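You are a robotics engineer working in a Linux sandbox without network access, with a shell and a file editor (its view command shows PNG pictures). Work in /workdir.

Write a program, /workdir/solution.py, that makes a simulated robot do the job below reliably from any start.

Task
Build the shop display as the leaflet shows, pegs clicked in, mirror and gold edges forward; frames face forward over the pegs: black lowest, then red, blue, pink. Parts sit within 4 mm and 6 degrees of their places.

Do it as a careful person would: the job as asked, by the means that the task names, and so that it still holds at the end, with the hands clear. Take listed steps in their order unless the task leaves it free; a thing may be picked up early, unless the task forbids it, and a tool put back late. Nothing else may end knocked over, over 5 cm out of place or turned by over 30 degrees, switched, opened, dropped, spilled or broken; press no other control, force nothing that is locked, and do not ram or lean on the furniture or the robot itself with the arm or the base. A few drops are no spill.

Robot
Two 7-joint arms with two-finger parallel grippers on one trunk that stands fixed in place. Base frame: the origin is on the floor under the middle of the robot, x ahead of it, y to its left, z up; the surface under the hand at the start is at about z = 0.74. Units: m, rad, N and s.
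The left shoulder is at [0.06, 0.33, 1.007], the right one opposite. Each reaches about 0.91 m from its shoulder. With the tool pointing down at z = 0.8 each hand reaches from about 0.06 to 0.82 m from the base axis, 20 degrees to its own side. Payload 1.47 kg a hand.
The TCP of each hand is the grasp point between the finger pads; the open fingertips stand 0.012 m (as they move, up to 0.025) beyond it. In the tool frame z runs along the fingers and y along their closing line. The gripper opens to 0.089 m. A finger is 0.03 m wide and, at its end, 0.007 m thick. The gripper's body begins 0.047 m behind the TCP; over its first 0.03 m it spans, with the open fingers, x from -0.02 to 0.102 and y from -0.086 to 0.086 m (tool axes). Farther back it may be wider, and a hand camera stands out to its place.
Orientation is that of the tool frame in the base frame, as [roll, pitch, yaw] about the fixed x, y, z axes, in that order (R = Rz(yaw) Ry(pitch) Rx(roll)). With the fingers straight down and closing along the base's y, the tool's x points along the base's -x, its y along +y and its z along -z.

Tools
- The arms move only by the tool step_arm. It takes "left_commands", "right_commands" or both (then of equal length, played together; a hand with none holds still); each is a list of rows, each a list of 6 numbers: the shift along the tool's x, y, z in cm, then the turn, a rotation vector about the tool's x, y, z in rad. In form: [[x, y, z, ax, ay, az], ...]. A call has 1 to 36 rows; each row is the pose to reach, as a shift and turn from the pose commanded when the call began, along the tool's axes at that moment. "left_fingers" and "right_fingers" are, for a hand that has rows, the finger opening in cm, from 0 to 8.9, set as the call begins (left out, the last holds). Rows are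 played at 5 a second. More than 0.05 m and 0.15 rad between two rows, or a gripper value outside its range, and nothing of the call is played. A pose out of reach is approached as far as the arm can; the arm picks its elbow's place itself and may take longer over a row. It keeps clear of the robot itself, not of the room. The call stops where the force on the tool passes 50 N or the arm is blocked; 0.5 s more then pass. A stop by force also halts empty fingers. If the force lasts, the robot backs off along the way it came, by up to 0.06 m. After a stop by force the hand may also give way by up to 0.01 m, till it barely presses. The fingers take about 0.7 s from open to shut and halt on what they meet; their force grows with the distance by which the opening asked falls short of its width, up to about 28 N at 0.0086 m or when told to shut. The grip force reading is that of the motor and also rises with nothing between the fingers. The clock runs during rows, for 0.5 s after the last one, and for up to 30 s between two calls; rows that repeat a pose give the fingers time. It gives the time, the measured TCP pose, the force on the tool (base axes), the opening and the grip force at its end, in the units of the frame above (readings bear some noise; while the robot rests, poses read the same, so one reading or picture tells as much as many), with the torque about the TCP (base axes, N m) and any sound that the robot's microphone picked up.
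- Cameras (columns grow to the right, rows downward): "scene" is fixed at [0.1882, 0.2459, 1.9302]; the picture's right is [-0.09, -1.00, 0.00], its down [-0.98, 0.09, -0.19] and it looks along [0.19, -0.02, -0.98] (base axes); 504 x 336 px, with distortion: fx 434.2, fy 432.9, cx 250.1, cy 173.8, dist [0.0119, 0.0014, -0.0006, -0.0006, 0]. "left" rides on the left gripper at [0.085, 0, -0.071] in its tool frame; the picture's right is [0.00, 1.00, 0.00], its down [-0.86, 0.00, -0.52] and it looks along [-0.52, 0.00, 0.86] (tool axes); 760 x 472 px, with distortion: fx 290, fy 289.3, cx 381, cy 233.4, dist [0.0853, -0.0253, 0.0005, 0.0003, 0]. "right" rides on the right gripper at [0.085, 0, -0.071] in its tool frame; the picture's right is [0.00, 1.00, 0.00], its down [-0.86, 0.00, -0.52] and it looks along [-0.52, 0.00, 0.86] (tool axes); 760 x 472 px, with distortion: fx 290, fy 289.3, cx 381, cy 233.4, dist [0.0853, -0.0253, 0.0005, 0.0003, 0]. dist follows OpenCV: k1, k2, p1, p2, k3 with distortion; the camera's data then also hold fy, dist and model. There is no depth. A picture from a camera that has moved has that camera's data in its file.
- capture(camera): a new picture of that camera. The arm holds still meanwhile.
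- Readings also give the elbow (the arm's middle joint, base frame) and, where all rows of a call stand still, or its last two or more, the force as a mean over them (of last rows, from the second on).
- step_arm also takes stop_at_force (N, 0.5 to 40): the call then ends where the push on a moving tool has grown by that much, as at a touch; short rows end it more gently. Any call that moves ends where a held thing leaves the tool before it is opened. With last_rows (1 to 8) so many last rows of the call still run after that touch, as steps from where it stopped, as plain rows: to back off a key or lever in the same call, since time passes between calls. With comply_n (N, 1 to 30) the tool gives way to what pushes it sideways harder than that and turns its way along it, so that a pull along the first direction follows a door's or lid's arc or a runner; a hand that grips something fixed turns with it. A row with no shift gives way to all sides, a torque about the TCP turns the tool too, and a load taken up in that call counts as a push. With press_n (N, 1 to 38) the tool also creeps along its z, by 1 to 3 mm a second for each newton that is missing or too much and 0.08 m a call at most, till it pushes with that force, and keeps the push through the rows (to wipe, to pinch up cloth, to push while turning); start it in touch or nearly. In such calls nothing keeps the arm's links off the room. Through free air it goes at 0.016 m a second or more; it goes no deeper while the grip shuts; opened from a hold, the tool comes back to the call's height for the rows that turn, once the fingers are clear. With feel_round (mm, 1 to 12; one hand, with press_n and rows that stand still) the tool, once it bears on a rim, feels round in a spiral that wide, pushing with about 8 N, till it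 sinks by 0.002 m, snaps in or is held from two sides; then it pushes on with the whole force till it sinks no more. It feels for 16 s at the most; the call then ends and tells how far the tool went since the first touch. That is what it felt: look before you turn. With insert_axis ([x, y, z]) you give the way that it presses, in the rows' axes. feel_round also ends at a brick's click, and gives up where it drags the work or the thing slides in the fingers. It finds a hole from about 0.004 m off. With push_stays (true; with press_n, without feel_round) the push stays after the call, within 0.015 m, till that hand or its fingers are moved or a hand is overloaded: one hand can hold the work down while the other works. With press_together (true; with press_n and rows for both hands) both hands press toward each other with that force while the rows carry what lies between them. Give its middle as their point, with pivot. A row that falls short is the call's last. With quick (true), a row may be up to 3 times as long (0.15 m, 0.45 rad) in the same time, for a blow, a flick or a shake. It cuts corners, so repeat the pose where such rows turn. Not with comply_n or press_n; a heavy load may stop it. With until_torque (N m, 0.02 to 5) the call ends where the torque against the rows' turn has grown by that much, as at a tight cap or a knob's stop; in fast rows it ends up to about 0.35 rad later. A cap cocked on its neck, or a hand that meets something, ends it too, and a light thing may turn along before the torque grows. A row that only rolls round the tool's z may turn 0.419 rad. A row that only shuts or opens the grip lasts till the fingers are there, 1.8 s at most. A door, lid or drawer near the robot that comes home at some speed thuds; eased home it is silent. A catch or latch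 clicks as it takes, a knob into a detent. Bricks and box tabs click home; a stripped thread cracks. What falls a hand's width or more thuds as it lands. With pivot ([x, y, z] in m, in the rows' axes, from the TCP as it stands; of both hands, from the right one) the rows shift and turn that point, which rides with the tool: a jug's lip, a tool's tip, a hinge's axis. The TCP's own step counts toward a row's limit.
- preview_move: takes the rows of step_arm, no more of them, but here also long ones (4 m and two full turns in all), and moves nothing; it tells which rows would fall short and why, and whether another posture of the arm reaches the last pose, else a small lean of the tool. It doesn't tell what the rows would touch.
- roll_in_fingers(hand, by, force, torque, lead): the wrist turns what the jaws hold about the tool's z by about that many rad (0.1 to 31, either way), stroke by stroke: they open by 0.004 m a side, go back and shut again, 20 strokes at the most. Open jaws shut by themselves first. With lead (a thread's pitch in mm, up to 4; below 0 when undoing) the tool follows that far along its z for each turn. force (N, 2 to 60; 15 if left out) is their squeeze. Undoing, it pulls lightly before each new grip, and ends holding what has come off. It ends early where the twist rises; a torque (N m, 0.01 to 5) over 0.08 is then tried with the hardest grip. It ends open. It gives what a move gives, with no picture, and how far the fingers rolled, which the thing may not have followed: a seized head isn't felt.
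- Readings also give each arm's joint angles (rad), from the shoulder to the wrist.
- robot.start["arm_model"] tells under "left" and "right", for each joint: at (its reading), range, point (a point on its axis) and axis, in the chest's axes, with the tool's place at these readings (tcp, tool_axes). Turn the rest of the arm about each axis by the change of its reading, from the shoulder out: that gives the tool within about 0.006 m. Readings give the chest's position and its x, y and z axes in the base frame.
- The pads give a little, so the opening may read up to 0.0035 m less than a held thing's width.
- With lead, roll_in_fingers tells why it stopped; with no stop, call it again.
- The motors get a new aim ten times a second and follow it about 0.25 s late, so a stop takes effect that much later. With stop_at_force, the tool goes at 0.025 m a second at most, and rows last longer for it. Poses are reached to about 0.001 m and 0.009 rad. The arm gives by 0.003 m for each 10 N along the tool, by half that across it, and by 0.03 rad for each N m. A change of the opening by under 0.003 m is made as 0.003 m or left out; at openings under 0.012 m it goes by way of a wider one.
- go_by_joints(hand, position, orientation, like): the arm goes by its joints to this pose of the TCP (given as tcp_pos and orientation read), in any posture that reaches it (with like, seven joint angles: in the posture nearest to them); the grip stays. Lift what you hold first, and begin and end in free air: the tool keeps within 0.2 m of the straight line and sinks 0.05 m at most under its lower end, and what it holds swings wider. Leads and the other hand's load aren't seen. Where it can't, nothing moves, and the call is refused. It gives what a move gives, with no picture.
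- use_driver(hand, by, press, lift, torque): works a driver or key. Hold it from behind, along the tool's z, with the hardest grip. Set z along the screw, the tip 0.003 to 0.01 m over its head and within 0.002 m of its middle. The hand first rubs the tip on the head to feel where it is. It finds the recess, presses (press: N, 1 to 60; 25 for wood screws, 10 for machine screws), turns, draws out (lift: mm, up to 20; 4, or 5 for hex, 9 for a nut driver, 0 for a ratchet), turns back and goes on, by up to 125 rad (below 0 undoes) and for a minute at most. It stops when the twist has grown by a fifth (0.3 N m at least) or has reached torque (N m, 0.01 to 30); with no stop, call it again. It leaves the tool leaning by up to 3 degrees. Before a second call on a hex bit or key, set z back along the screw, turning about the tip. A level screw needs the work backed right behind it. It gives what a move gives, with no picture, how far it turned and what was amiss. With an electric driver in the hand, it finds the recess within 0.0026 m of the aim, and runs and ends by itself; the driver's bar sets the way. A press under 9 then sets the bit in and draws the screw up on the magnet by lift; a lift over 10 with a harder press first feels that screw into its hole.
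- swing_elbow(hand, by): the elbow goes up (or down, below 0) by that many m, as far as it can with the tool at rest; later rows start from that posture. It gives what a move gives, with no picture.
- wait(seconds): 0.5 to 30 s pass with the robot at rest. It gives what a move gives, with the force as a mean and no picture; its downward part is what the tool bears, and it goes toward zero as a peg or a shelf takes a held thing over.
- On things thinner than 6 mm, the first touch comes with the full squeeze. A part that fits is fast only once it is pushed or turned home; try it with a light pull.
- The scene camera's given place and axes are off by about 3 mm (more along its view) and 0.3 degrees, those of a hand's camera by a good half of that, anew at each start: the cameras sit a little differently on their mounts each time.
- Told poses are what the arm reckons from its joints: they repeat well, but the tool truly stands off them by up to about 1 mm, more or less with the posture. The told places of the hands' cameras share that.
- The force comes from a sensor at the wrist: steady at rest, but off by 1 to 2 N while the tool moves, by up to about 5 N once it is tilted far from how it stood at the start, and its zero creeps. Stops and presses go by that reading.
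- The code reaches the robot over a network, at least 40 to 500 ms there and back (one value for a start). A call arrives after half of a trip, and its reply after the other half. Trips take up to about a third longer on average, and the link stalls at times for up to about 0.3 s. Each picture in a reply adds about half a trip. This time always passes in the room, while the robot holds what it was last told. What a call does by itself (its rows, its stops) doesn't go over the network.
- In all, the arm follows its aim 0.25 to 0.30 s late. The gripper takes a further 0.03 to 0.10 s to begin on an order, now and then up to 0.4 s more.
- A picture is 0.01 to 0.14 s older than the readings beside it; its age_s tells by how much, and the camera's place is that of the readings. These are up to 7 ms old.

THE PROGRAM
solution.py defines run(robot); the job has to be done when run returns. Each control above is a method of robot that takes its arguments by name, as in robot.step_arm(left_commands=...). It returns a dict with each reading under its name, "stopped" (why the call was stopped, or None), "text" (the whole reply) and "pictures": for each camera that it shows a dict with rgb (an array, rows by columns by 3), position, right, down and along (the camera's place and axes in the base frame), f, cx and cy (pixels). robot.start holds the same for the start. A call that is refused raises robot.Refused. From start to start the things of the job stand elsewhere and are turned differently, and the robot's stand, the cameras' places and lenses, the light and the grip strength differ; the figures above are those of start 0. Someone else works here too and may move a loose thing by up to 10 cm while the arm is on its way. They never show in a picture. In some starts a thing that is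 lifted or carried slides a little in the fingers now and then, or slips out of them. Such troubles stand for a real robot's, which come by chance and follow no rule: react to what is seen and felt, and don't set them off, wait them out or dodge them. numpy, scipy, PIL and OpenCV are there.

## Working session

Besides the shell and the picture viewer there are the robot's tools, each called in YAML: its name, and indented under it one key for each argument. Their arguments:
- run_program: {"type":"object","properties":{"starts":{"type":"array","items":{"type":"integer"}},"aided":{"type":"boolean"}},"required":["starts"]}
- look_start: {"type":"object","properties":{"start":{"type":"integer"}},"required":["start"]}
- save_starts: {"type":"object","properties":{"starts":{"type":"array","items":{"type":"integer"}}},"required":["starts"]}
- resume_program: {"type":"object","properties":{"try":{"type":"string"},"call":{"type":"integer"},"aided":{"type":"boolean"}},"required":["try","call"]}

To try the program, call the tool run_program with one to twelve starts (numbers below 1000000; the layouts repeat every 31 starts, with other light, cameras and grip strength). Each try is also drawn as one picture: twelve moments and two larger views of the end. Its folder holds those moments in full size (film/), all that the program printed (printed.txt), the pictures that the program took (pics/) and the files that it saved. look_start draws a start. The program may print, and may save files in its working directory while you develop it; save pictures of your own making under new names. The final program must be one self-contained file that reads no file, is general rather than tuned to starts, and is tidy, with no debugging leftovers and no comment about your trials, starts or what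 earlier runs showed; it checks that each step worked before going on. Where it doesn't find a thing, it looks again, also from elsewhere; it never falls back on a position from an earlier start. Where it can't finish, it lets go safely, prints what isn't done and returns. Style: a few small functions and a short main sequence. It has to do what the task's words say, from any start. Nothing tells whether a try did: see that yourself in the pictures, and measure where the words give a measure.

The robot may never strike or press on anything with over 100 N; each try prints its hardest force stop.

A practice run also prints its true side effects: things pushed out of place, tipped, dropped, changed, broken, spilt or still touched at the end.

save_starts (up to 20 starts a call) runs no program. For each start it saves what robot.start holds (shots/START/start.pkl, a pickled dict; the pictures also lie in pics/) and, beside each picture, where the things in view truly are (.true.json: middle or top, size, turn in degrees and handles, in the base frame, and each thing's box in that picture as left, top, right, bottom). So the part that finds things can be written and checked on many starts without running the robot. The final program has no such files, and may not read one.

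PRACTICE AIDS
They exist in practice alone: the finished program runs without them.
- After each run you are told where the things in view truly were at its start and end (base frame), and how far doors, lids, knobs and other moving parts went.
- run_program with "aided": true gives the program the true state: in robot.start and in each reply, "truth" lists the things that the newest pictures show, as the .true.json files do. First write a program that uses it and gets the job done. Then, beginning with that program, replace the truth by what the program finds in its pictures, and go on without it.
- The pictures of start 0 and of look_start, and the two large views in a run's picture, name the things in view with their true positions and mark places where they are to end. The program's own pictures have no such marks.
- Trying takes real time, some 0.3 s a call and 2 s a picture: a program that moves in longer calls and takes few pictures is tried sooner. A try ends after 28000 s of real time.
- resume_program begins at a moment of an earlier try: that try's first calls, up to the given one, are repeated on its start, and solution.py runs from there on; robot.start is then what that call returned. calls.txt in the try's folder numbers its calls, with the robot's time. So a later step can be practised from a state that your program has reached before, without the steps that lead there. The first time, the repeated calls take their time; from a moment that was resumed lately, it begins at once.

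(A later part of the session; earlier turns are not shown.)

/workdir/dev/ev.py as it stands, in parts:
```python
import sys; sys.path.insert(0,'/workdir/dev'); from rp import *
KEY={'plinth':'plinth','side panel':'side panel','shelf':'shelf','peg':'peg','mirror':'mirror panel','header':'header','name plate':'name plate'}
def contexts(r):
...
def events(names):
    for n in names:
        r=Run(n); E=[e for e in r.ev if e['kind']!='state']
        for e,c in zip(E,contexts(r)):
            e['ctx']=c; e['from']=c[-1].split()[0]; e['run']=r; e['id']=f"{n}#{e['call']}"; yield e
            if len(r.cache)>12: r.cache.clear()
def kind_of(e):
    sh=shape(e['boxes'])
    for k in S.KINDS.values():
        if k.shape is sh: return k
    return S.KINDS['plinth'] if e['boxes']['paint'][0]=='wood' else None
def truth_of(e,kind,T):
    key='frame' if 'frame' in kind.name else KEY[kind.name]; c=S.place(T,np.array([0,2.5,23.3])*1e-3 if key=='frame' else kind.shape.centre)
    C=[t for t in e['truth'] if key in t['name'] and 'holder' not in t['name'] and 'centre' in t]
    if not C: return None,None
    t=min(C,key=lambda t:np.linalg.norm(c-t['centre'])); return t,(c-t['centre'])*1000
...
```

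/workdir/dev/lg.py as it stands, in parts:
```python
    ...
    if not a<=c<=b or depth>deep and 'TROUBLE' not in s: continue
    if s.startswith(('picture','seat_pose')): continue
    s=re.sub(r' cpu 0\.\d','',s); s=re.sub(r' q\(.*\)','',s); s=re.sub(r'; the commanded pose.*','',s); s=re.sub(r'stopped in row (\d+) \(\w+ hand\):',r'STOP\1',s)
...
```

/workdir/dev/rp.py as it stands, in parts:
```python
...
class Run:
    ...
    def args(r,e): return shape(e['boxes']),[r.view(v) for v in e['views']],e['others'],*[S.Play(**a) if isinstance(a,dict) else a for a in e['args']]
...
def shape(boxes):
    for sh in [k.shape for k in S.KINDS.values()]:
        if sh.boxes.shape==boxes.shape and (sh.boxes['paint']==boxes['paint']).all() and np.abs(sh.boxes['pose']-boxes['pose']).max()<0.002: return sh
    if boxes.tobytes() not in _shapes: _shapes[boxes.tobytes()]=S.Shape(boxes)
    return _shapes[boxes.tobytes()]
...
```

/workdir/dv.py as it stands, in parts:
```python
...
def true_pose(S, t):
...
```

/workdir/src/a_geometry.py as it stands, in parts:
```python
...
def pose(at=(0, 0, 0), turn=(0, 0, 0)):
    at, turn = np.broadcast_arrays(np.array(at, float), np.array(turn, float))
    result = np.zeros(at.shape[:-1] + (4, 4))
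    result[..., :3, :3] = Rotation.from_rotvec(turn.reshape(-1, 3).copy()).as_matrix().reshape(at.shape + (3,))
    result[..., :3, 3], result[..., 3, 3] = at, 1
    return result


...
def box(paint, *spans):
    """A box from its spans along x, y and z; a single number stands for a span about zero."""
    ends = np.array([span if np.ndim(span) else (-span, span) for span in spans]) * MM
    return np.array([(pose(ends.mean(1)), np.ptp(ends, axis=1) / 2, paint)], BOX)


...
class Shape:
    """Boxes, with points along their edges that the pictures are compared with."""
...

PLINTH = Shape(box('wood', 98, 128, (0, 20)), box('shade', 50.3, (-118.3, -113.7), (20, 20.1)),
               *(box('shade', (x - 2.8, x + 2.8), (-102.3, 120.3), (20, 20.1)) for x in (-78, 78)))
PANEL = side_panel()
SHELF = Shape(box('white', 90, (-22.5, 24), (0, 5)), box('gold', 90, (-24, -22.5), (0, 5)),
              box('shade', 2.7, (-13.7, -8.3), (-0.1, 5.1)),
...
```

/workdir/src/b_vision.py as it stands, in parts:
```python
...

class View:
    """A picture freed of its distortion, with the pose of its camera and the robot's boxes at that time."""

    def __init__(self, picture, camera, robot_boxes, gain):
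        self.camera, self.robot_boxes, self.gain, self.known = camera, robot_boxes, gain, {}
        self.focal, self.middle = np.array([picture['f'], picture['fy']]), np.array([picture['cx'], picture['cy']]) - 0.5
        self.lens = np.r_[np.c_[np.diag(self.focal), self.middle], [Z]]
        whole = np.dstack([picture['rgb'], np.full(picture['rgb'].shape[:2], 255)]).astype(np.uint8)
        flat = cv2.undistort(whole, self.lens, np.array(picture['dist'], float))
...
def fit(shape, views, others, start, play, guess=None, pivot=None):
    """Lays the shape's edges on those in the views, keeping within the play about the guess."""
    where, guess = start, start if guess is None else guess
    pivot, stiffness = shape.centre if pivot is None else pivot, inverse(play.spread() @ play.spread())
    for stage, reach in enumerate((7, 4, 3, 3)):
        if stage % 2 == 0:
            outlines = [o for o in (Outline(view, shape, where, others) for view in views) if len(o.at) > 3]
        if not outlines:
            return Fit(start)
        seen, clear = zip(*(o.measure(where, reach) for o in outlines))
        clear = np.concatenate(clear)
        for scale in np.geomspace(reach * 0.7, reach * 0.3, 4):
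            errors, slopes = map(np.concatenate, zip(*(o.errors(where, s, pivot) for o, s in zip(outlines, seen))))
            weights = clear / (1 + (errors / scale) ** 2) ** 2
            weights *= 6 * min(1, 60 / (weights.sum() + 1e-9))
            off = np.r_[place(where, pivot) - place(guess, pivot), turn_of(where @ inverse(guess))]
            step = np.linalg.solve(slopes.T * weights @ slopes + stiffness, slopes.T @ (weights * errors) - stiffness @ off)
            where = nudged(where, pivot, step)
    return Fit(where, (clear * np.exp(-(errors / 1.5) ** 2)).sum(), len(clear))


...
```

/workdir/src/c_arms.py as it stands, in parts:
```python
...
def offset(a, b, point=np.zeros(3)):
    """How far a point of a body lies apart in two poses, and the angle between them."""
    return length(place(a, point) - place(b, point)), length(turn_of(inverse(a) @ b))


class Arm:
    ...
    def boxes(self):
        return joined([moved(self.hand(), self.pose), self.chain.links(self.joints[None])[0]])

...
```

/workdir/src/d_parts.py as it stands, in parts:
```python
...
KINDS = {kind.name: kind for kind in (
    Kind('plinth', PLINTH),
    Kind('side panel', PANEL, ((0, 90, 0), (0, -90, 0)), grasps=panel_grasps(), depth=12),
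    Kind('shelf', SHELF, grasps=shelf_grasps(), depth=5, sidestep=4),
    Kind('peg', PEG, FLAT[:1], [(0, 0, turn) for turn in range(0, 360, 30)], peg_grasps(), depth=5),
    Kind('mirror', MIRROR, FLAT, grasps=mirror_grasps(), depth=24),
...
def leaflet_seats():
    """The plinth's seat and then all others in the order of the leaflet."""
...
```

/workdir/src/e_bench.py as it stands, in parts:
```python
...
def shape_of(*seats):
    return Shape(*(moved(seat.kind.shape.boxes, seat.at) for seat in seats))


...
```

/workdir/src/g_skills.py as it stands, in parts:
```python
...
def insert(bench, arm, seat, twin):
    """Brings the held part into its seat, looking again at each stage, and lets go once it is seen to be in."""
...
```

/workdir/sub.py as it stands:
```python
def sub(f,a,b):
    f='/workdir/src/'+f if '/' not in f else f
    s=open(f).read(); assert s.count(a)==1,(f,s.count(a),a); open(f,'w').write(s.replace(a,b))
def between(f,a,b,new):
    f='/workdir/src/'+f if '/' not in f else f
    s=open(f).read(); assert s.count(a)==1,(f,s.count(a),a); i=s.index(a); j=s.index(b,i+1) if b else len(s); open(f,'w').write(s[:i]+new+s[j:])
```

View /workdir/view/a.png

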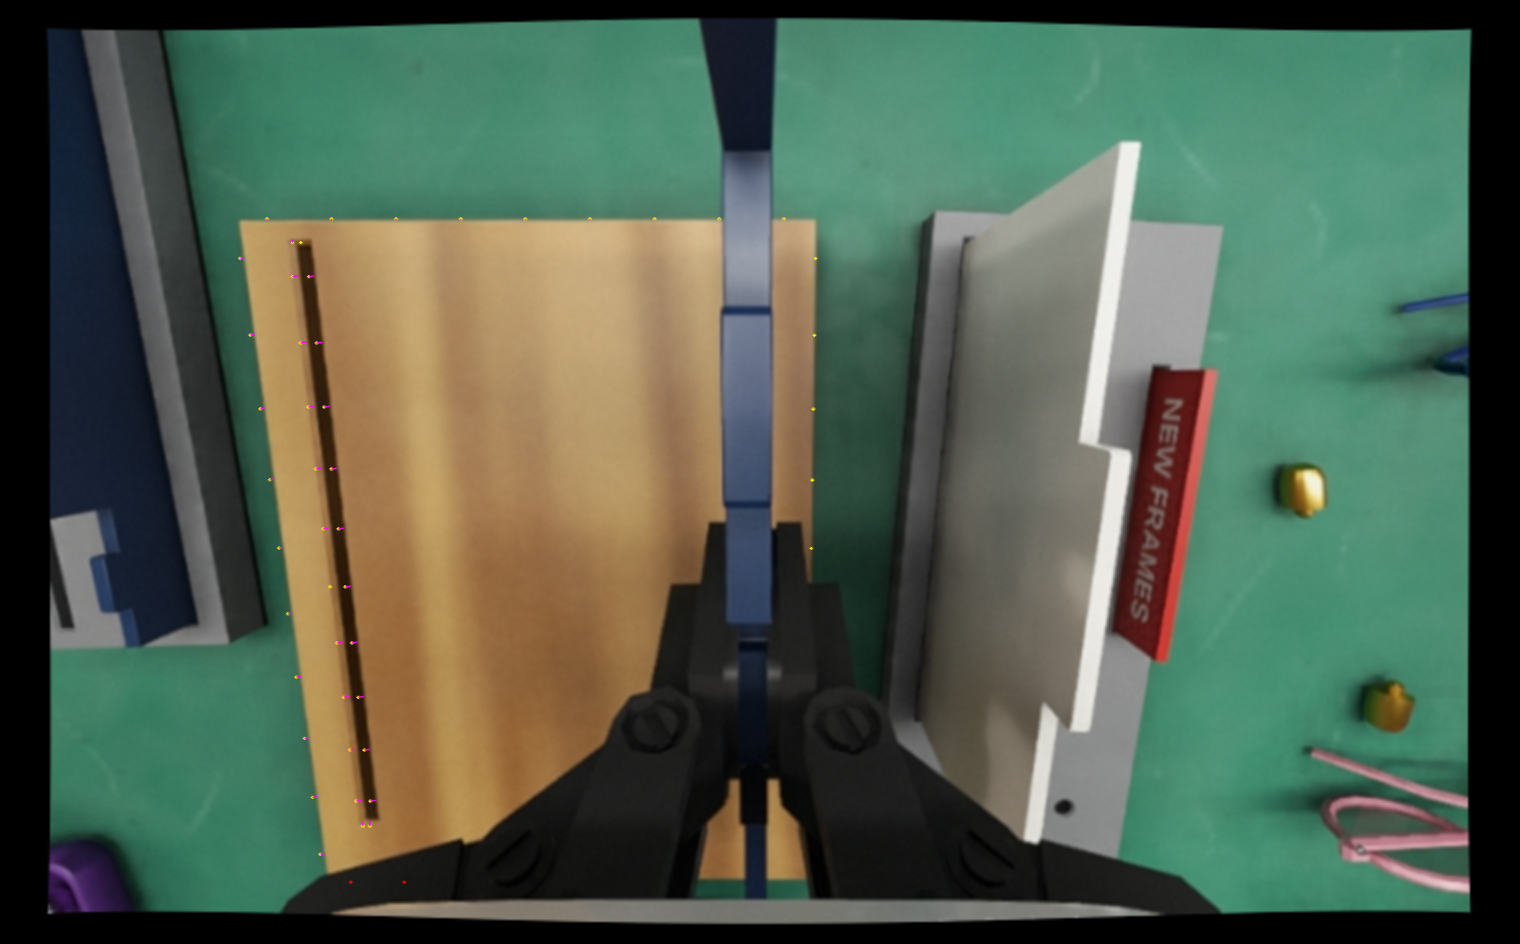

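```bash
cd /workdir && python dev/lg.py 015_0 40 62 | cut -c1-190; cat > /tmp/t2.py <<'E'
import sys; sys.path.insert(0,'/workdir/dev'); from ev import *
E=[e for e in events(['015_0']) if e['from']=='track_held' and kind_of(e).name=='shelf']
e=E[1]; sh,vs,others,starts,*_=e['run'].args(e); v=vs[0]; T=e['result']['pose'].copy(); t,d=truth_of(e,S.KINDS['shelf'],T); T[:3,3]-=d/1000; print(e['id'],d)
im=ov(v,[(sh,T)],others,3,False)[:1300,500:1800]
cv2.imwrite('view/a.png',im)
E
python /tmp/t2.py
```

```text
40   step l n=1 saf=6 -> (554.0 399.4 827.9) F(0 0 -0.1) w16.9
40   close_on left side panel@(539 402 819) step l n=2 fingers=0 -> (553.9 399.4 827.9) F(0.6 0.4 -0.1) w4.7 step l n=6  -> (554.0 399.5 867.4) F(0.3 0.1 -1.2) w4.7
42  insert left seat side panel (-78 9 8) 
42   move left (538 277 868) yaw -0.2 tilt 158.1 step l n=10  -> (538.6 277.1 867.8) F(0 0.4 -1.4) w4.7 
44   track_held left 0.75 of 30 moved (-0.6 0 -4.1) (0 0.9 0.0) = 1 (521 277 780) yaw -90.3 tilt 1.0 | e-t (0.5 0.1 -0.2) yaw 0 tilt 0
44    track plinth@(513 199 748) 0.004 0.78 of 86 moved (0.2 0.4 -0.9) (0 0 0.1) = 1 (513 200 739) yaw -90.1 tilt 0 | e-t (-0.1 -0.1 -0.8) yaw -90 tilt 0
44    fit share 0.75 of 16 moved (0.1 -0.1 0.0) (-0.1 0 0.0) = (522 278 747) yaw -90.1 tilt 0.1
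45   step l n=5 saf=5 -> (538.4 277.4 851.8) F(0.1 -0.1 -1.2) w4.7
46   track_held left 0.82 of 30 moved (-0.9 0.1 -0.7) (0.1 0.8 0.0) = 1 (520 277 763) yaw -89.8 tilt 1.1 | e-t (-0.4 -0.7 -1.1) yaw 0 tilt 0
46    track plinth@(513 200 749) 0.004 0.75 of 67 moved (-0.4 -0.1 -1.0) (0 0 0.0) = 1 (513 200 739) yaw -90.1 tilt 0 | e-t (-0.5 -0.2 -1.0) yaw -90 tilt 0
46    fit share 0.77 of 14 moved (0.1 -0.1 0.0) (0 0 0.1) = (522 278 747) yaw -90 tilt 0.0
47   step l n=12 saf=4 -> (537.9 277.9 845.1) F(-1.1 -0.1 0.0) w5.2 STOP9 touch
47   feel_down left 12 step l n=5 press_n=12 feel_round=3 -> (537.6 277.4 835.8) F(-1.9 0.1 2.0) w5.2 STOP5 it sank and bears again, or is held from two sides
49   track_held left 0.76 of 28 moved (0.6 0.1 0.9) (0 0.8 -0.1) = 1 (520 278 748) yaw -90.1 tilt 1.1 | e-t (-0.4 -0.5 -0.4) yaw 0 tilt 0
49    track plinth@(513 200 749) 0.004 0.70 of 40 moved (0.2 0 -1.1) (0 0 -0.1) = 1 (513 200 739) yaw -90.1 tilt 0 | e-t (-0.2 -0.1 -1.1) yaw -90 tilt 0
49    fit share 0.76 of 13 moved (0 -0.1 0) (-0.1 0 0.1) = (522 278 747) yaw -90.1 tilt 0.0
49   misfit 0.26 (0.2 -0.3 0.7) (-1.1 0.2 0)
49   let_go left step l n=2 fingers=1.2 -> (537.6 277.5 835.8) F(0 0.2 0.1) w12.0 step l n=5  -> (537.0 278.0 886.0) F(0.2 0 -0.2) w12.0
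52  confirm seat side panel (-78 9 8) side panel@(522 278 823)
52   sits_right seat side panel (-78 9 8) side panel@(522 278 823)
52     track plinth@(513 200 749) 0.004 0.82 of 103 moved (-0.2 0.2 -1.0) (0 0 0.0) = 1 (513 200 739) yaw -90.1 tilt 0 | e-t (-0.4 0 -1.0) yaw -90 tilt 0
52     fit share 0.80 of 16 moved (0.2 -0.2 0.1) (0 0.1 0.0) = (522 278 747) yaw -90.1 tilt 0.1
52    0.73 of 92 moved (-0.2 0.4 -2.0) (-0.1 0.1 0.0)
52    misfit 0.54 (-0.1 -0.6 -1.6) (-1.2 0.1 0.0) = 1 (520 278 746) yaw -90 tilt 1.2 | e-t (-0.7 -0.1 -2.5) yaw 0 tilt 0
52 prepare
52  choose_site = 
52  make_room
52 bring seat shelf (0 -77 42)
52  best_plan shelf@(365 632 755) = plan 0 left grasp at(0 0 2) z(0.00 0.00 -1.00) x(-1.00 0.00 00) w48
52  take_hold shelf@(365 632 755) left grasp at(0 0 2) z(0.00 0.00 -1.00) x(-1.00 0.00 00) w48
52   move left (365 632 818) yaw 70.8 tilt 180 0.062 step l n=17  -> (364.9 632.6 817.4) F(0.1 0.4 0.1) w12.0  step l n=2 fingers=6.2 -> (364.9 632.6 817.4) F(0.2 0.3 0.0) w61.9
55   track shelf@(365 632 755) 0.68 of 88 moved (0.6 -0.6 -0.6) (0 0 0) = 1 (366 632 751) yaw -109.3 tilt 0 | e-t (-0.4 -0.1 -0.1) yaw -109.0 tilt 0
55   track shelf@(439 607 755) 0.64 of 66 moved (0.4 -0.7 -0.7) (0 0 0.0) = 1 (439 606 751) yaw -109.2 tilt 0.1 | e-t (0.1 -0.9 -0.2) yaw -109.0 tilt 0
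56   step l n=11 saf=6 -> (365.5 631.5 766.1) F(0.3 0 0.1) w61.9
57   track shelf@(366 632 754) 0.61 of 83 moved (-0.1 0.2 -0.3) (0 0 0.0) = 1 (365 632 751) yaw -109.2 tilt 0.1 | e-t (-0.6 0.1 -0.4) yaw -109.0 tilt 0
57   close_on left shelf@(365 632 754) step l n=2 fingers=0 -> (365.7 631.5 766.3) F(-0.1 -0.2 0.8) w47.6 step l n=6  -> (365.2 631.7 806.0) F(0 -0.1 -0.7) w47.6
59  insert left seat shelf (0 -77 42) 
59   move left (432 200 827) yaw 89.9 tilt 180.0 step l n=18  -> (431.2 199.5 827.7) F(0.2 0 -0.7) w47.6 
61   track_held left 0.52 of 86 moved (0.6 0.1 -1.6) (-0.9 -0.3 -0.1) = 1 (432 200 811) yaw -90.4 tilt 1.2 | e-t (0.8 -0.9 -2.6) yaw -90 tilt 0
61    track plinth@(513 200 749) 0.004 0.56 of 51 moved (0.4 -1.0 -1.0) (0.1 0 0) = 1 (513 199 739) yaw -90.1 tilt 0.1 | e-t (0 -0.9 -1.0) yaw -90 tilt 0
61    fit share 0.63 of 45 moved (1.4 0.1 0.0) (-1.9 -0.1 -0.1) = (437 198 781) yaw -90.2 tilt 1.9
62   step l n=5 saf=5 -> (433.5 198.1 808.4) F(0 0.2 -0.4) w47.6
015_0#63 [ 1.19 -0.85 -2.26]
```

View /workdir/view/a.png

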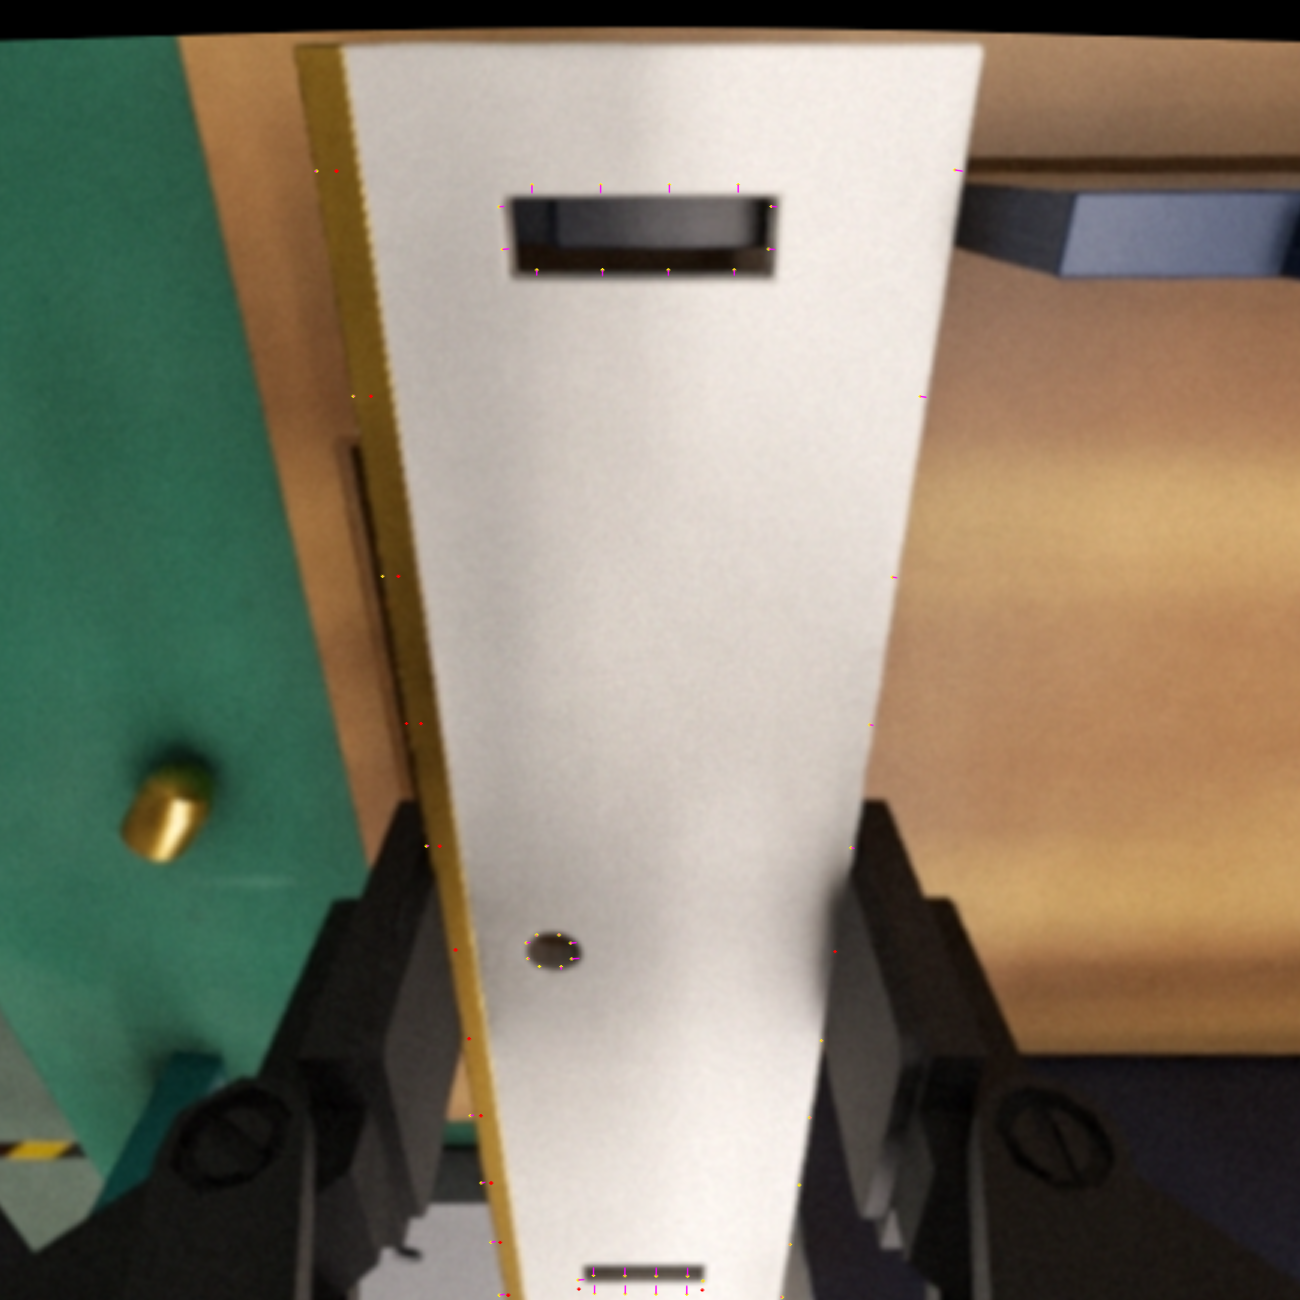

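```bash
cd /workdir && cat > /tmp/e.py <<'E'
from sub import *
between('a_geometry.py','PLINTH = Shape(','PANEL = ','''PLINTH = Shape(box('wood', 98, 128, (0, 17.5)), box('shade', 50.3, (-118.3, -113.7), (17.5, 17.6)),
               *(box('shade', (x - 2.8, x + 2.8), (-102.3, 120.3), (17.5, 17.6)) for x in (-78, 78)),
               *(box('wood', span, 128, (17.5, 20)) for span in ((-98, -90), (90, 98))),
               *(box('wood', 98, span, (17.5, 20)) for span in ((-128, -124), (124, 128))))
''')
sub('a_geometry.py',"box('white', 90, (-22.5, 24), (0, 5)), box('gold', 90, (-24, -22.5), (0, 5))","box('white', 90, (-20, 24), (0, 5)), box('gold', 90, (-24, -20), (0, 5))")
sub('b_vision.py',"weights *= 6 * min(1, 60 / (weights.sum() + 1e-9))","weights *= WEIGHT * min(1, 60 / (weights.sum() + 1e-9))")
sub('b_vision.py',"class View:","WEIGHT = 6\n\n\nclass View:")
E
python /tmp/e.py; cat >> dev/ev.py <<'E'
SEATS=S.leaflet_seats(); OLD={'plinth':4,'side panel':11,'shelf':5,'peg':12,'mirror':3,'header':1,'name plate':1}
def identify(e):
    "kind and present shape for an event"
    if 'names' in e:
        n=e['names']
        if isinstance(n,str): return (S.KINDS[n],S.KINDS[n].shape) if n in S.KINDS else (None,None)
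        return (S.KINDS['plinth'] if n and n[0]==0 else None),n and S.shape_of(*(SEATS[k] for k in n))
    b=e['boxes']; p=b['paint'][0]
    if e['from']=='seat_pose': return None,None
    if p=='wood':
        n=list(np.cumsum([OLD[s.kind.name] for s in SEATS[:14]])); 
        return S.KINDS['plinth'],S.shape_of(*SEATS[:n.index(len(b))+1]) if len(b) in n else None
    for k in S.KINDS.values():
        if k.shape.boxes['paint'][0]==p and len(b)==len(k.shape.boxes): return k,k.shape
    return None,None
E
cat > /tmp/t.py <<'E'
import sys; sys.path.insert(0,'/workdir/dev'); from ev import *
from collections import defaultdict
D=defaultdict(list)
for e in events([f'015_{s}' for s in (0,1,4,6,9,11,15,26)]):
    if e['kind']!='refit': continue
    k,sh=identify(e)
    if k is None or sh is None or k.name not in('plinth','shelf','side panel'): continue
    _,vs,others,starts,play,roam=e['run'].args(e)
    t,d=truth_of(e,k,starts[0])
    if t is None or np.linalg.norm(d)>6 or t['tilt']>3: continue
    T0=true_pose(S,t)[2]
    if S.offset(T0,starts[0])[1]>0.1: continue
    if e['from']!='track': start=T0@S.pose(np.random.normal(size=3)*0.0005)
    else: start=starts[0]
    for W in (6,2,0.7):
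        S.WEIGHT=W; f=S.fit(sh,vs,others,start,play); t,d=truth_of(e,k,f.pose)
        D[(k.name+('+' if k.name=='plinth' and len(e['boxes'])>4 else ''),e['from'],str(W))].append(np.r_[d,np.degrees(np.arccos(min(1,f.pose[2,2]))),f.share])
for n in sorted(D):
    d=np.array(D[n]); print(f"{' '.join(n):28s}",len(d),'mean',d.mean(0),'sd',d.std(0)[:3],'max',abs(d).max(0)[:4])
E
OMP_NUM_THREADS=1 python /tmp/t.py
```

```text
plinth track 0.7             78 mean [ 0.04 -0.04 -0.69  0.01  0.67] sd [0.47 0.5  0.32] max [1.19 0.98 1.41 0.02]
plinth track 2               78 mean [ 0.09  0.02 -0.8   0.02  0.67] sd [0.48 0.49 0.4 ] max [1.21 1.03 1.58 0.05]
plinth track 6               78 mean [ 0.1   0.06 -0.83  0.06  0.68] sd [0.48 0.48 0.43] max [1.21 1.04 1.64 0.12]
plinth+ track 0.7            103 mean [ 0.06 -0.26 -0.76  0.01  0.66] sd [0.85 0.48 0.38] max [2.06 1.62 1.67 0.04]
plinth+ track 2              103 mean [ 0.06 -0.27 -0.82  0.04  0.66] sd [0.87 0.47 0.4 ] max [2.1  1.62 1.74 0.1 ]
plinth+ track 6              103 mean [ 0.05 -0.3  -0.83  0.09  0.67] sd [0.88 0.48 0.42] max [2.11 1.62 1.73 0.3 ]
shelf sits_right 0.7         16 mean [-0.27 -0.21 -0.04  0.3   0.75] sd [0.37 0.49 0.68] max [0.82 1.06 1.62 0.67]
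shelf sits_right 2           16 mean [-0.28 -0.2   0.02  0.42  0.75] sd [0.37 0.49 0.68] max [0.83 1.06 1.6  0.79]
shelf sits_right 6           16 mean [-0.29 -0.2   0.05  0.53  0.75] sd [0.37 0.49 0.7 ] max [0.84 1.06 1.6  0.94]
shelf track 0.7              44 mean [-0.36 -0.41 -0.3   0.05  0.73] sd [0.42 0.44 0.36] max [0.99 0.97 1.17 0.17]
shelf track 2                44 mean [-0.34 -0.42 -0.32  0.06  0.73] sd [0.42 0.43 0.38] max [0.99 0.94 1.15 0.2 ]
shelf track 6                44 mean [-0.34 -0.43 -0.3   0.1   0.73] sd [0.42 0.42 0.41] max [0.99 0.95 1.11 0.25]
shelf track_held 0.7         45 mean [-0.35 -0.23 -0.75  0.55  0.64] sd [0.27 0.39 0.73] max [1.1  1.11 3.38 1.56]
shelf track_held 2           45 mean [-0.44 -0.23 -0.55  0.71  0.66] sd [0.3  0.38 0.65] max [1.33 1.06 3.38 1.98]
shelf track_held 6           45 mean [-0.49 -0.23 -0.43  0.85  0.66] sd [0.33 0.38 0.69] max [1.4  1.06 3.38 2.61]
side panel sits_right 0.7    13 mean [ 0.16  0.14 -0.76  0.21  0.74] sd [0.64 0.38 0.93] max [1.31 0.68 1.97 0.81]
side panel sits_right 2      13 mean [ 0.22  0.13 -0.8   0.31  0.74] sd [0.69 0.39 1.03] max [1.35 0.69 2.15 0.7 ]
side panel sits_right 6      13 mean [ 0.24  0.12 -0.77  0.34  0.74] sd [0.72 0.4  1.05] max [1.44 0.71 2.11 0.59]
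side panel track 0.7         42 mean [ 0.16  0.3  -0.91  0.06  0.72] sd [0.84 0.39 0.52] max [4.   1.03 1.68 0.2 ]
side panel track 2           42 mean [ 0.22  0.28 -0.86  0.07  0.73] sd [0.82 0.4  0.6 ] max [3.38 1.03 1.97 0.2 ]
side panel track 6           42 mean [ 0.28  0.28 -0.76  0.09  0.73] sd [0.85 0.41 0.76] max [3.65 1.16 1.88 0.24]
side panel track_held 0.7    81 mean [ 0.05 -0.04 -0.79  0.23  0.67] sd [0.62 0.35 1.27] max [2.2  1.11 6.3  0.84]
side panel track_held 2      81 mean [ 0.01  0.   -0.82  0.36  0.71] sd [0.66 0.39 1.34] max [2.49 1.12 6.44 1.44]
side panel track_held 6      81 mean [-0.15  0.03 -0.87  0.61  0.72] sd [0.67 0.42 1.36] max [2.1  1.15 6.32 1.67]
```

```bash
cd /workdir && sed -i 's/weights \*= WEIGHT \* min/weights *= 1.5 * min/; /^WEIGHT = 6$/,+2d' src/b_vision.py && grep -n "WEIGHT" src/*; for s in 6 26 4; do echo "== $s"; python dev/lg.py 015_$s 19 400 | grep -E "misfit|TROUBLE|track_held|feel_down|^[0-9]+ [a-z]" | cut -c1-170 | head -24; done
```

```text
== 6
46     TROUBLE the left hand found no way
75   TROUBLE the black frame is nowhere to be seen
75 bring seat side panel (78 9 8)
84   track_held left 0.82 of 25 moved (-0.3 -0.1 -0.4) (-0.1 0.6 0.2) = 1 (421 122 785) yaw -90 tilt 0.3 | e-t (0.3 -0.4 -0.7) yaw 0 tilt 0
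86   track_held left 0.74 of 25 moved (-0.3 0 -0.2) (0 0.4 0) = 1 (421 121 761) yaw -90 tilt 0.6 | e-t (-0.5 -0.3 -0.6) yaw 0 tilt 0
87   feel_down left 12 step l n=5 press_n=12 feel_round=3 -> (437.4 121.4 831.6) F(1.5 -0.3 0.4) w4.8 STOP5 it sank and bears again, or is held from two sides
89   track_held left 0.55 of 76 moved (-11.5 -0.1 14.2) (-0.7 16.6 -0.2) = 1 (388 120 764) yaw -90.2 tilt 16.6 | e-t (-12.2 -0.7 13.1) yaw 0 tilt 0
89   misfit 6.78 (-1.2 -13.6 16.9) (-16.4 -1.2 -0.6)
92   track_held left 0.65 of 86 moved (6.7 0.2 -15.0) (-0.2 3.4 -0.1) = 1 (426 120 768) yaw -90 tilt 3.9 | e-t (-8.3 -0.9 -6.0) yaw 0 tilt 15
95   track_held left 0.73 of 86 moved (-0.6 -0.1 1.5) (0 0.1 0.3) = 1 (422 121 785) yaw -89.8 tilt 0.5 | e-t (-9.2 -0.1 -5.1) yaw 0 tilt 19
97   track_held left 0.60 of 134 moved (4.0 0.5 -15.8) (0.2 -5.3 0.0) = 1 (434 121 757) yaw -89.9 tilt 4.9 | e-t (-4.4 -0.1 -22.1) yaw 0 tilt 17
99   track_held left 0.62 of 110 moved (-7.0 -0.4 28.8) (-0.1 6.0 0.1) = 1 (408 120 775) yaw -90 tilt 6.3 | e-t (-13.5 -0.5 6.9) yaw 0 tilt 11
99   misfit 9.67 (0 -7.0 30.2) (-6.0 -0.4 -0.1)
102   track_held left 0.78 of 80 moved (-0.6 0.1 5.8) (0.1 -0.7 0.1) = 1 (423 121 789) yaw -90.1 tilt 0.8 | e-t (-15.1 -0.4 11.8) yaw 0 tilt 17
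104   track_held left 0.63 of 103 moved (-1.1 0 1.1) (0 2.0 0.0) = 1 (420 121 788) yaw -90 tilt 1.7 | e-t (-16.2 -0.2 11.2) yaw 0 tilt 15
108   track_held left 0.54 of 39 moved (1.5 0.3 -1.5) (0.5 0.3 0.1) = 1 (423 122 781) yaw -89.6 tilt 1.0 | e-t (-15.4 -0.8 8.8) yaw 0 tilt 14
110   track_held left 0.38 of 50 moved (5.8 0.2 -14.7) (0.2 5.8 0.1) = 1 (418 122 745) yaw -89.9 tilt 6.2 | e-t (-10.7 -0.4 -11.2) yaw 0 tilt 4
114   track_held left 0.43 of 49 moved (8.9 0.1 -5.3) (-0.1 -2.8 -0.3) = 1 (436 120 777) yaw -90.3 tilt 3.1 | e-t (-0.8 0.4 -17.3) yaw 0 tilt 10
116   track_held left 0.42 of 59 moved (3.6 -0.1 -9.9) (0.2 -8.5 0.2) = 1 (439 120 752) yaw -89.8 tilt 8.7 | e-t (1.7 0.2 -27.4) yaw 0 tilt 8
117   TROUBLE the side panel does not go into its place
117 empty_hands
119   track_held left 0.42 of 59 moved (-2.2 0.1 -1.5) (-0.6 0.3 -0.4) = 1 (430 343 775) yaw -99.1 tilt 1.1 | e-t (-4.2 -0.2 -28.5) yaw -9.0 tilt 1
124 bring seat side panel (78 9 8)
131    TROUBLE the fingers missed the side panel
== 26
26   track_held left 0.80 of 26 moved (0.5 0 1.5) (-0.2 0.2 0.1) = 1 (572 171 786) yaw -89.9 tilt 0.1 | e-t (0.2 0.5 -0.5) yaw 0 tilt 0
28   track_held left 0.79 of 24 moved (-0.1 0 0.2) (0 0.2 0.0) = 1 (572 172 761) yaw -89.9 tilt 0.3 | e-t (-0.7 0.2 -0.2) yaw 0 tilt 1
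29   feel_down left 12 step l n=5 press_n=12 feel_round=3 -> (586.0 170.9 830.0) F(0.8 0 0.7) w5.0 STOP5 it sank and bears again, or is held from two sides
31   track_held left 0.80 of 23 moved (0 0 0.3) (0.2 0.9 0.0) = 1 (570 171 748) yaw -89.9 tilt 0.8 | e-t (-0.7 -0.1 -0.1) yaw 0 tilt 1
31   misfit 1.07 (-0.3 -1.6 3.0) (-0.5 -0.1 -0.1)
34   track_held left 0.77 of 24 moved (-0.3 0 -0.1) (-0.2 0.3 0) = 1 (573 170 782) yaw -89.9 tilt 0.6 | e-t (-0.8 -0.2 -0.1) yaw 0 tilt 1
36   track_held left 0.75 of 25 moved (-0.5 0 -0.6) (-0.2 0.5 -0.1) = 1 (571 171 761) yaw -90.1 tilt 0.6 | e-t (-0.9 -0.6 -1.0) yaw 0 tilt 1
37   feel_down left 12 step l n=5 press_n=12 feel_round=3 -> (586.6 170 836.0) F(1.6 0.8 5.9) w5.3 step l n=1  -> (585.8 170.1 836.1) F(0.5 0.5 3.4) w5.3
40   track_held left 0.79 of 26 moved (-0.2 -0.1 0.9) (0.1 -0.8 0.0) = 1 (572 171 754) yaw -89.9 tilt 1.4 | e-t (-0.6 0.1 -0.3) yaw 0 tilt 3
40   misfit 2.91 (0.4 -2.6 8.9) (1.4 0.3 -0.1)
44   track_held left 0.79 of 24 moved (0.4 0 0.1) (0.1 -0.7 0.1) = 1 (574 170 784) yaw -89.8 tilt 0.4 | e-t (-0.7 0.1 -0.4) yaw 0 tilt 2
46   track_held left 0.77 of 24 moved (0.1 0.1 -0.1) (0.1 -0.2 0.0) = 1 (573 171 762) yaw -90.3 tilt 0.5 | e-t (-0.6 -0.4 0.2) yaw 0 tilt 2
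47   feel_down left 12 step l n=5 press_n=12 feel_round=3 -> (585.9 171.5 829.3) F(1.2 -0.1 -0.6) w5.3 STOP5 it sank and bears again, or is held from two sides
49   track_held left 0.78 of 27 moved (0.6 0 0.5) (0.1 0.6 0) = 1 (571 171 748) yaw -90 tilt 0.6 | e-t (0.4 0.4 0) yaw 0 tilt 0
49   misfit 1.27 (-1.3 -1.6 3.5) (-0.2 -0.8 -0.1)
52   track_held left 0.80 of 24 moved (-0.5 0 -0.4) (0 0.5 0.0) = 1 (571 170 781) yaw -90 tilt 1.2 | e-t (-0.1 0.7 -0.5) yaw 0 tilt 1
54   track_held left 0.73 of 25 moved (-0.4 0 -0.3) (-0.1 0.4 -0.1) = 1 (571 171 761) yaw -90 tilt 0.5 | e-t (-0.6 0.1 -0.7) yaw 0 tilt 1
55   feel_down left 12 step l n=5 press_n=12 feel_round=3 -> (585.4 168.8 828.8) F(-0.4 0.6 -0.2) w5.0 STOP5 it sank and bears again, or is held from two sides
57   track_held left 0.77 of 26 moved (-0.1 0 0.5) (0 -0.2 0) = 1 (568 171 747) yaw -90.2 tilt 2.1 | e-t (-1.2 0 -0.7) yaw 0 tilt 2
57   misfit 1.14 (1.3 -2.1 2.7) (-1.5 1.0 -0.1)
60   track_held left 0.78 of 24 moved (0.6 0 0.6) (0 -0.6 0.1) = 1 (573 171 783) yaw -89.9 tilt 0.3 | e-t (-0.1 -0.4 0.4) yaw 0 tilt 1
62   track_held left 0.79 of 25 moved (-0.2 0.1 -0.4) (0 0 0) = 1 (572 171 762) yaw -90.4 tilt 0.3 | e-t (0.2 -0.2 -0.5) yaw -1.0 tilt 1
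63   feel_down left 12 step l n=5 press_n=12 feel_round=3 -> (585.2 168.2 828.8) F(0.3 -0.1 -0.1) w5.0 STOP5 it sank and bears again, or is held from two sides
65   track_held left 0.78 of 24 moved (-0.2 0 0.1) (0 -0.4 0) = 1 (568 171 748) yaw -90.3 tilt 2.2 | e-t (-1.1 -0.5 -0.2) yaw 0 tilt 2
== 4
26   track_held left 0.75 of 32 moved (-0.1 -0.1 -0.3) (0.3 0.1 -0.2) = 1 (457 320 786) yaw 91.2 tilt 0.6 | e-t (-1.0 0 -0.4) yaw -179.0 tilt 1
28   track_held left 0.76 of 32 moved (-0.1 0 0) (0 0 0.0) = 1 (456 318 764) yaw 91.3 tilt 0.1 | e-t (-1.1 0 -0.4) yaw -179.0 tilt 0
29   feel_down left 12 step l n=5 press_n=12 feel_round=3 -> (444.4 318.7 831.1) F(0.2 -1.1 -0.1) w4.8 STOP5 it sank and bears again, or is held from two sides
31   track_held left 0.71 of 33 moved (0 0.3 -0.3) (-0.4 1.0 0.4) = 1 (458 318 748) yaw 91.3 tilt 1.0 | e-t (-1.3 0 -0.3) yaw -179.0 tilt 1
31   misfit 0.70 (1.0 -1.8 0.9) (0 0.9 0)
34    misfit 1.30 (-0.4 -3.8 1.7) (-0.6 0 0.1) = 0 (461 317 748) yaw 91.5 tilt 0.5 | e-t (1.4 0.4 0.4) yaw -179.0 tilt 0
38    misfit 0.05 (0.1 0.1 -0.1) (-0.2 0.1 0.1) = 1 (460 318 748) yaw 91.2 tilt 0.2 | e-t (0.6 0.6 -0.4) yaw -179.0 tilt 0
38 bring seat side panel (-78 9 8)
48   track_held left 0.48 of 24 moved (1.8 0 -0.2) (0 0 0.1) = 1 (465 162 785) yaw 91.2 tilt 0.2 | e-t (1.0 -0.1 2.1) yaw -179.0 tilt 0
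50   track_held left 0.42 of 24 moved (-0.4 0 -0.2) (0 0 0.0) = 1 (463 161 764) yaw 91.2 tilt 0.1 | e-t (0.1 0.4 1.1) yaw -179.0 tilt 0
51   feel_down left 12 step l n=5 press_n=12 feel_round=3 -> (355.5 157.6 884.7) F(-0.3 0.2 -0.1) w4.8 STOP5 it sank and bears again, or is held from two sides
53   track_held left 0.37 of 20 moved (-1.2 0 0.6) (0 -0.2 -0.1) = 1 (461 160 753) yaw 91.3 tilt 2.0 | e-t (-1.9 0.1 -0.5) yaw -179.0 tilt 3
53   misfit 2.41 (-1.1 5.3 5.6) (-1.9 -0.2 0.0)
56   track_held left 0.55 of 25 moved (2.9 0.1 -1.2) (0.3 -0.4 -0.1) = 1 (468 162 784) yaw 91.2 tilt 0.7 | e-t (1.8 0.1 -1.3) yaw -179.0 tilt 1
58   track_held left 0.44 of 26 moved (-1.0 0 0.7) (-0.1 0 0.1) = 1 (463 161 764) yaw 91.2 tilt 0 | e-t (0.5 -0.7 -0.8) yaw -179.0 tilt 0
59   feel_down left 12 step l n=5 press_n=12 feel_round=3 -> (356.1 157.3 884.6) F(0.3 0.3 -0.6) w4.8 STOP5 it sank and bears again, or is held from two sides
61   track_held left 0.40 of 21 moved (0.1 0 2.2) (0 -1.0 0) = 1 (463 161 752) yaw 91.4 tilt 2.4 | e-t (-0.3 0.3 -0.6) yaw -179.0 tilt 3
61   misfit 2.16 (-1.1 3.8 5.7) (-2.2 -0.5 0.0)
64   track_held left 0.54 of 25 moved (1.6 0 -0.3) (0.1 -0.3 0.0) = 1 (466 161 784) yaw 91.3 tilt 0.7 | e-t (1.3 -0.7 -0.6) yaw -179.0 tilt 1
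66   track_held left 0.47 of 25 moved (-0.3 0 0.0) (-0.1 0.1 0.0) = 1 (463 161 764) yaw 91.4 tilt 0.5 | e-t (1.2 0.1 -1.3) yaw -179.0 tilt 0
67   feel_down left 12 step l n=5 press_n=12 feel_round=3 -> (356.4 158.0 884.6) F(-0.1 0 -0.1) w4.8 STOP5 it sank and bears again, or is held from two sides
69   track_held left 0.56 of 25 moved (-0.2 0.2 2.8) (0.1 -1.3 0.1) = 1 (463 161 753) yaw 91.5 tilt 2.5 | e-t (-0.3 -0.2 -0.5) yaw -179.0 tilt 3
69   misfit 2.07 (-0.5 3.6 5.6) (-2.5 -0.3 0.3)
72   track_held left 0.52 of 29 moved (1.2 0.1 -0.8) (0 -0.1 0.0) = 1 (466 161 785) yaw 91.3 tilt 0.4 | e-t (1.4 0.1 -1.2) yaw -179.0 tilt 0
```

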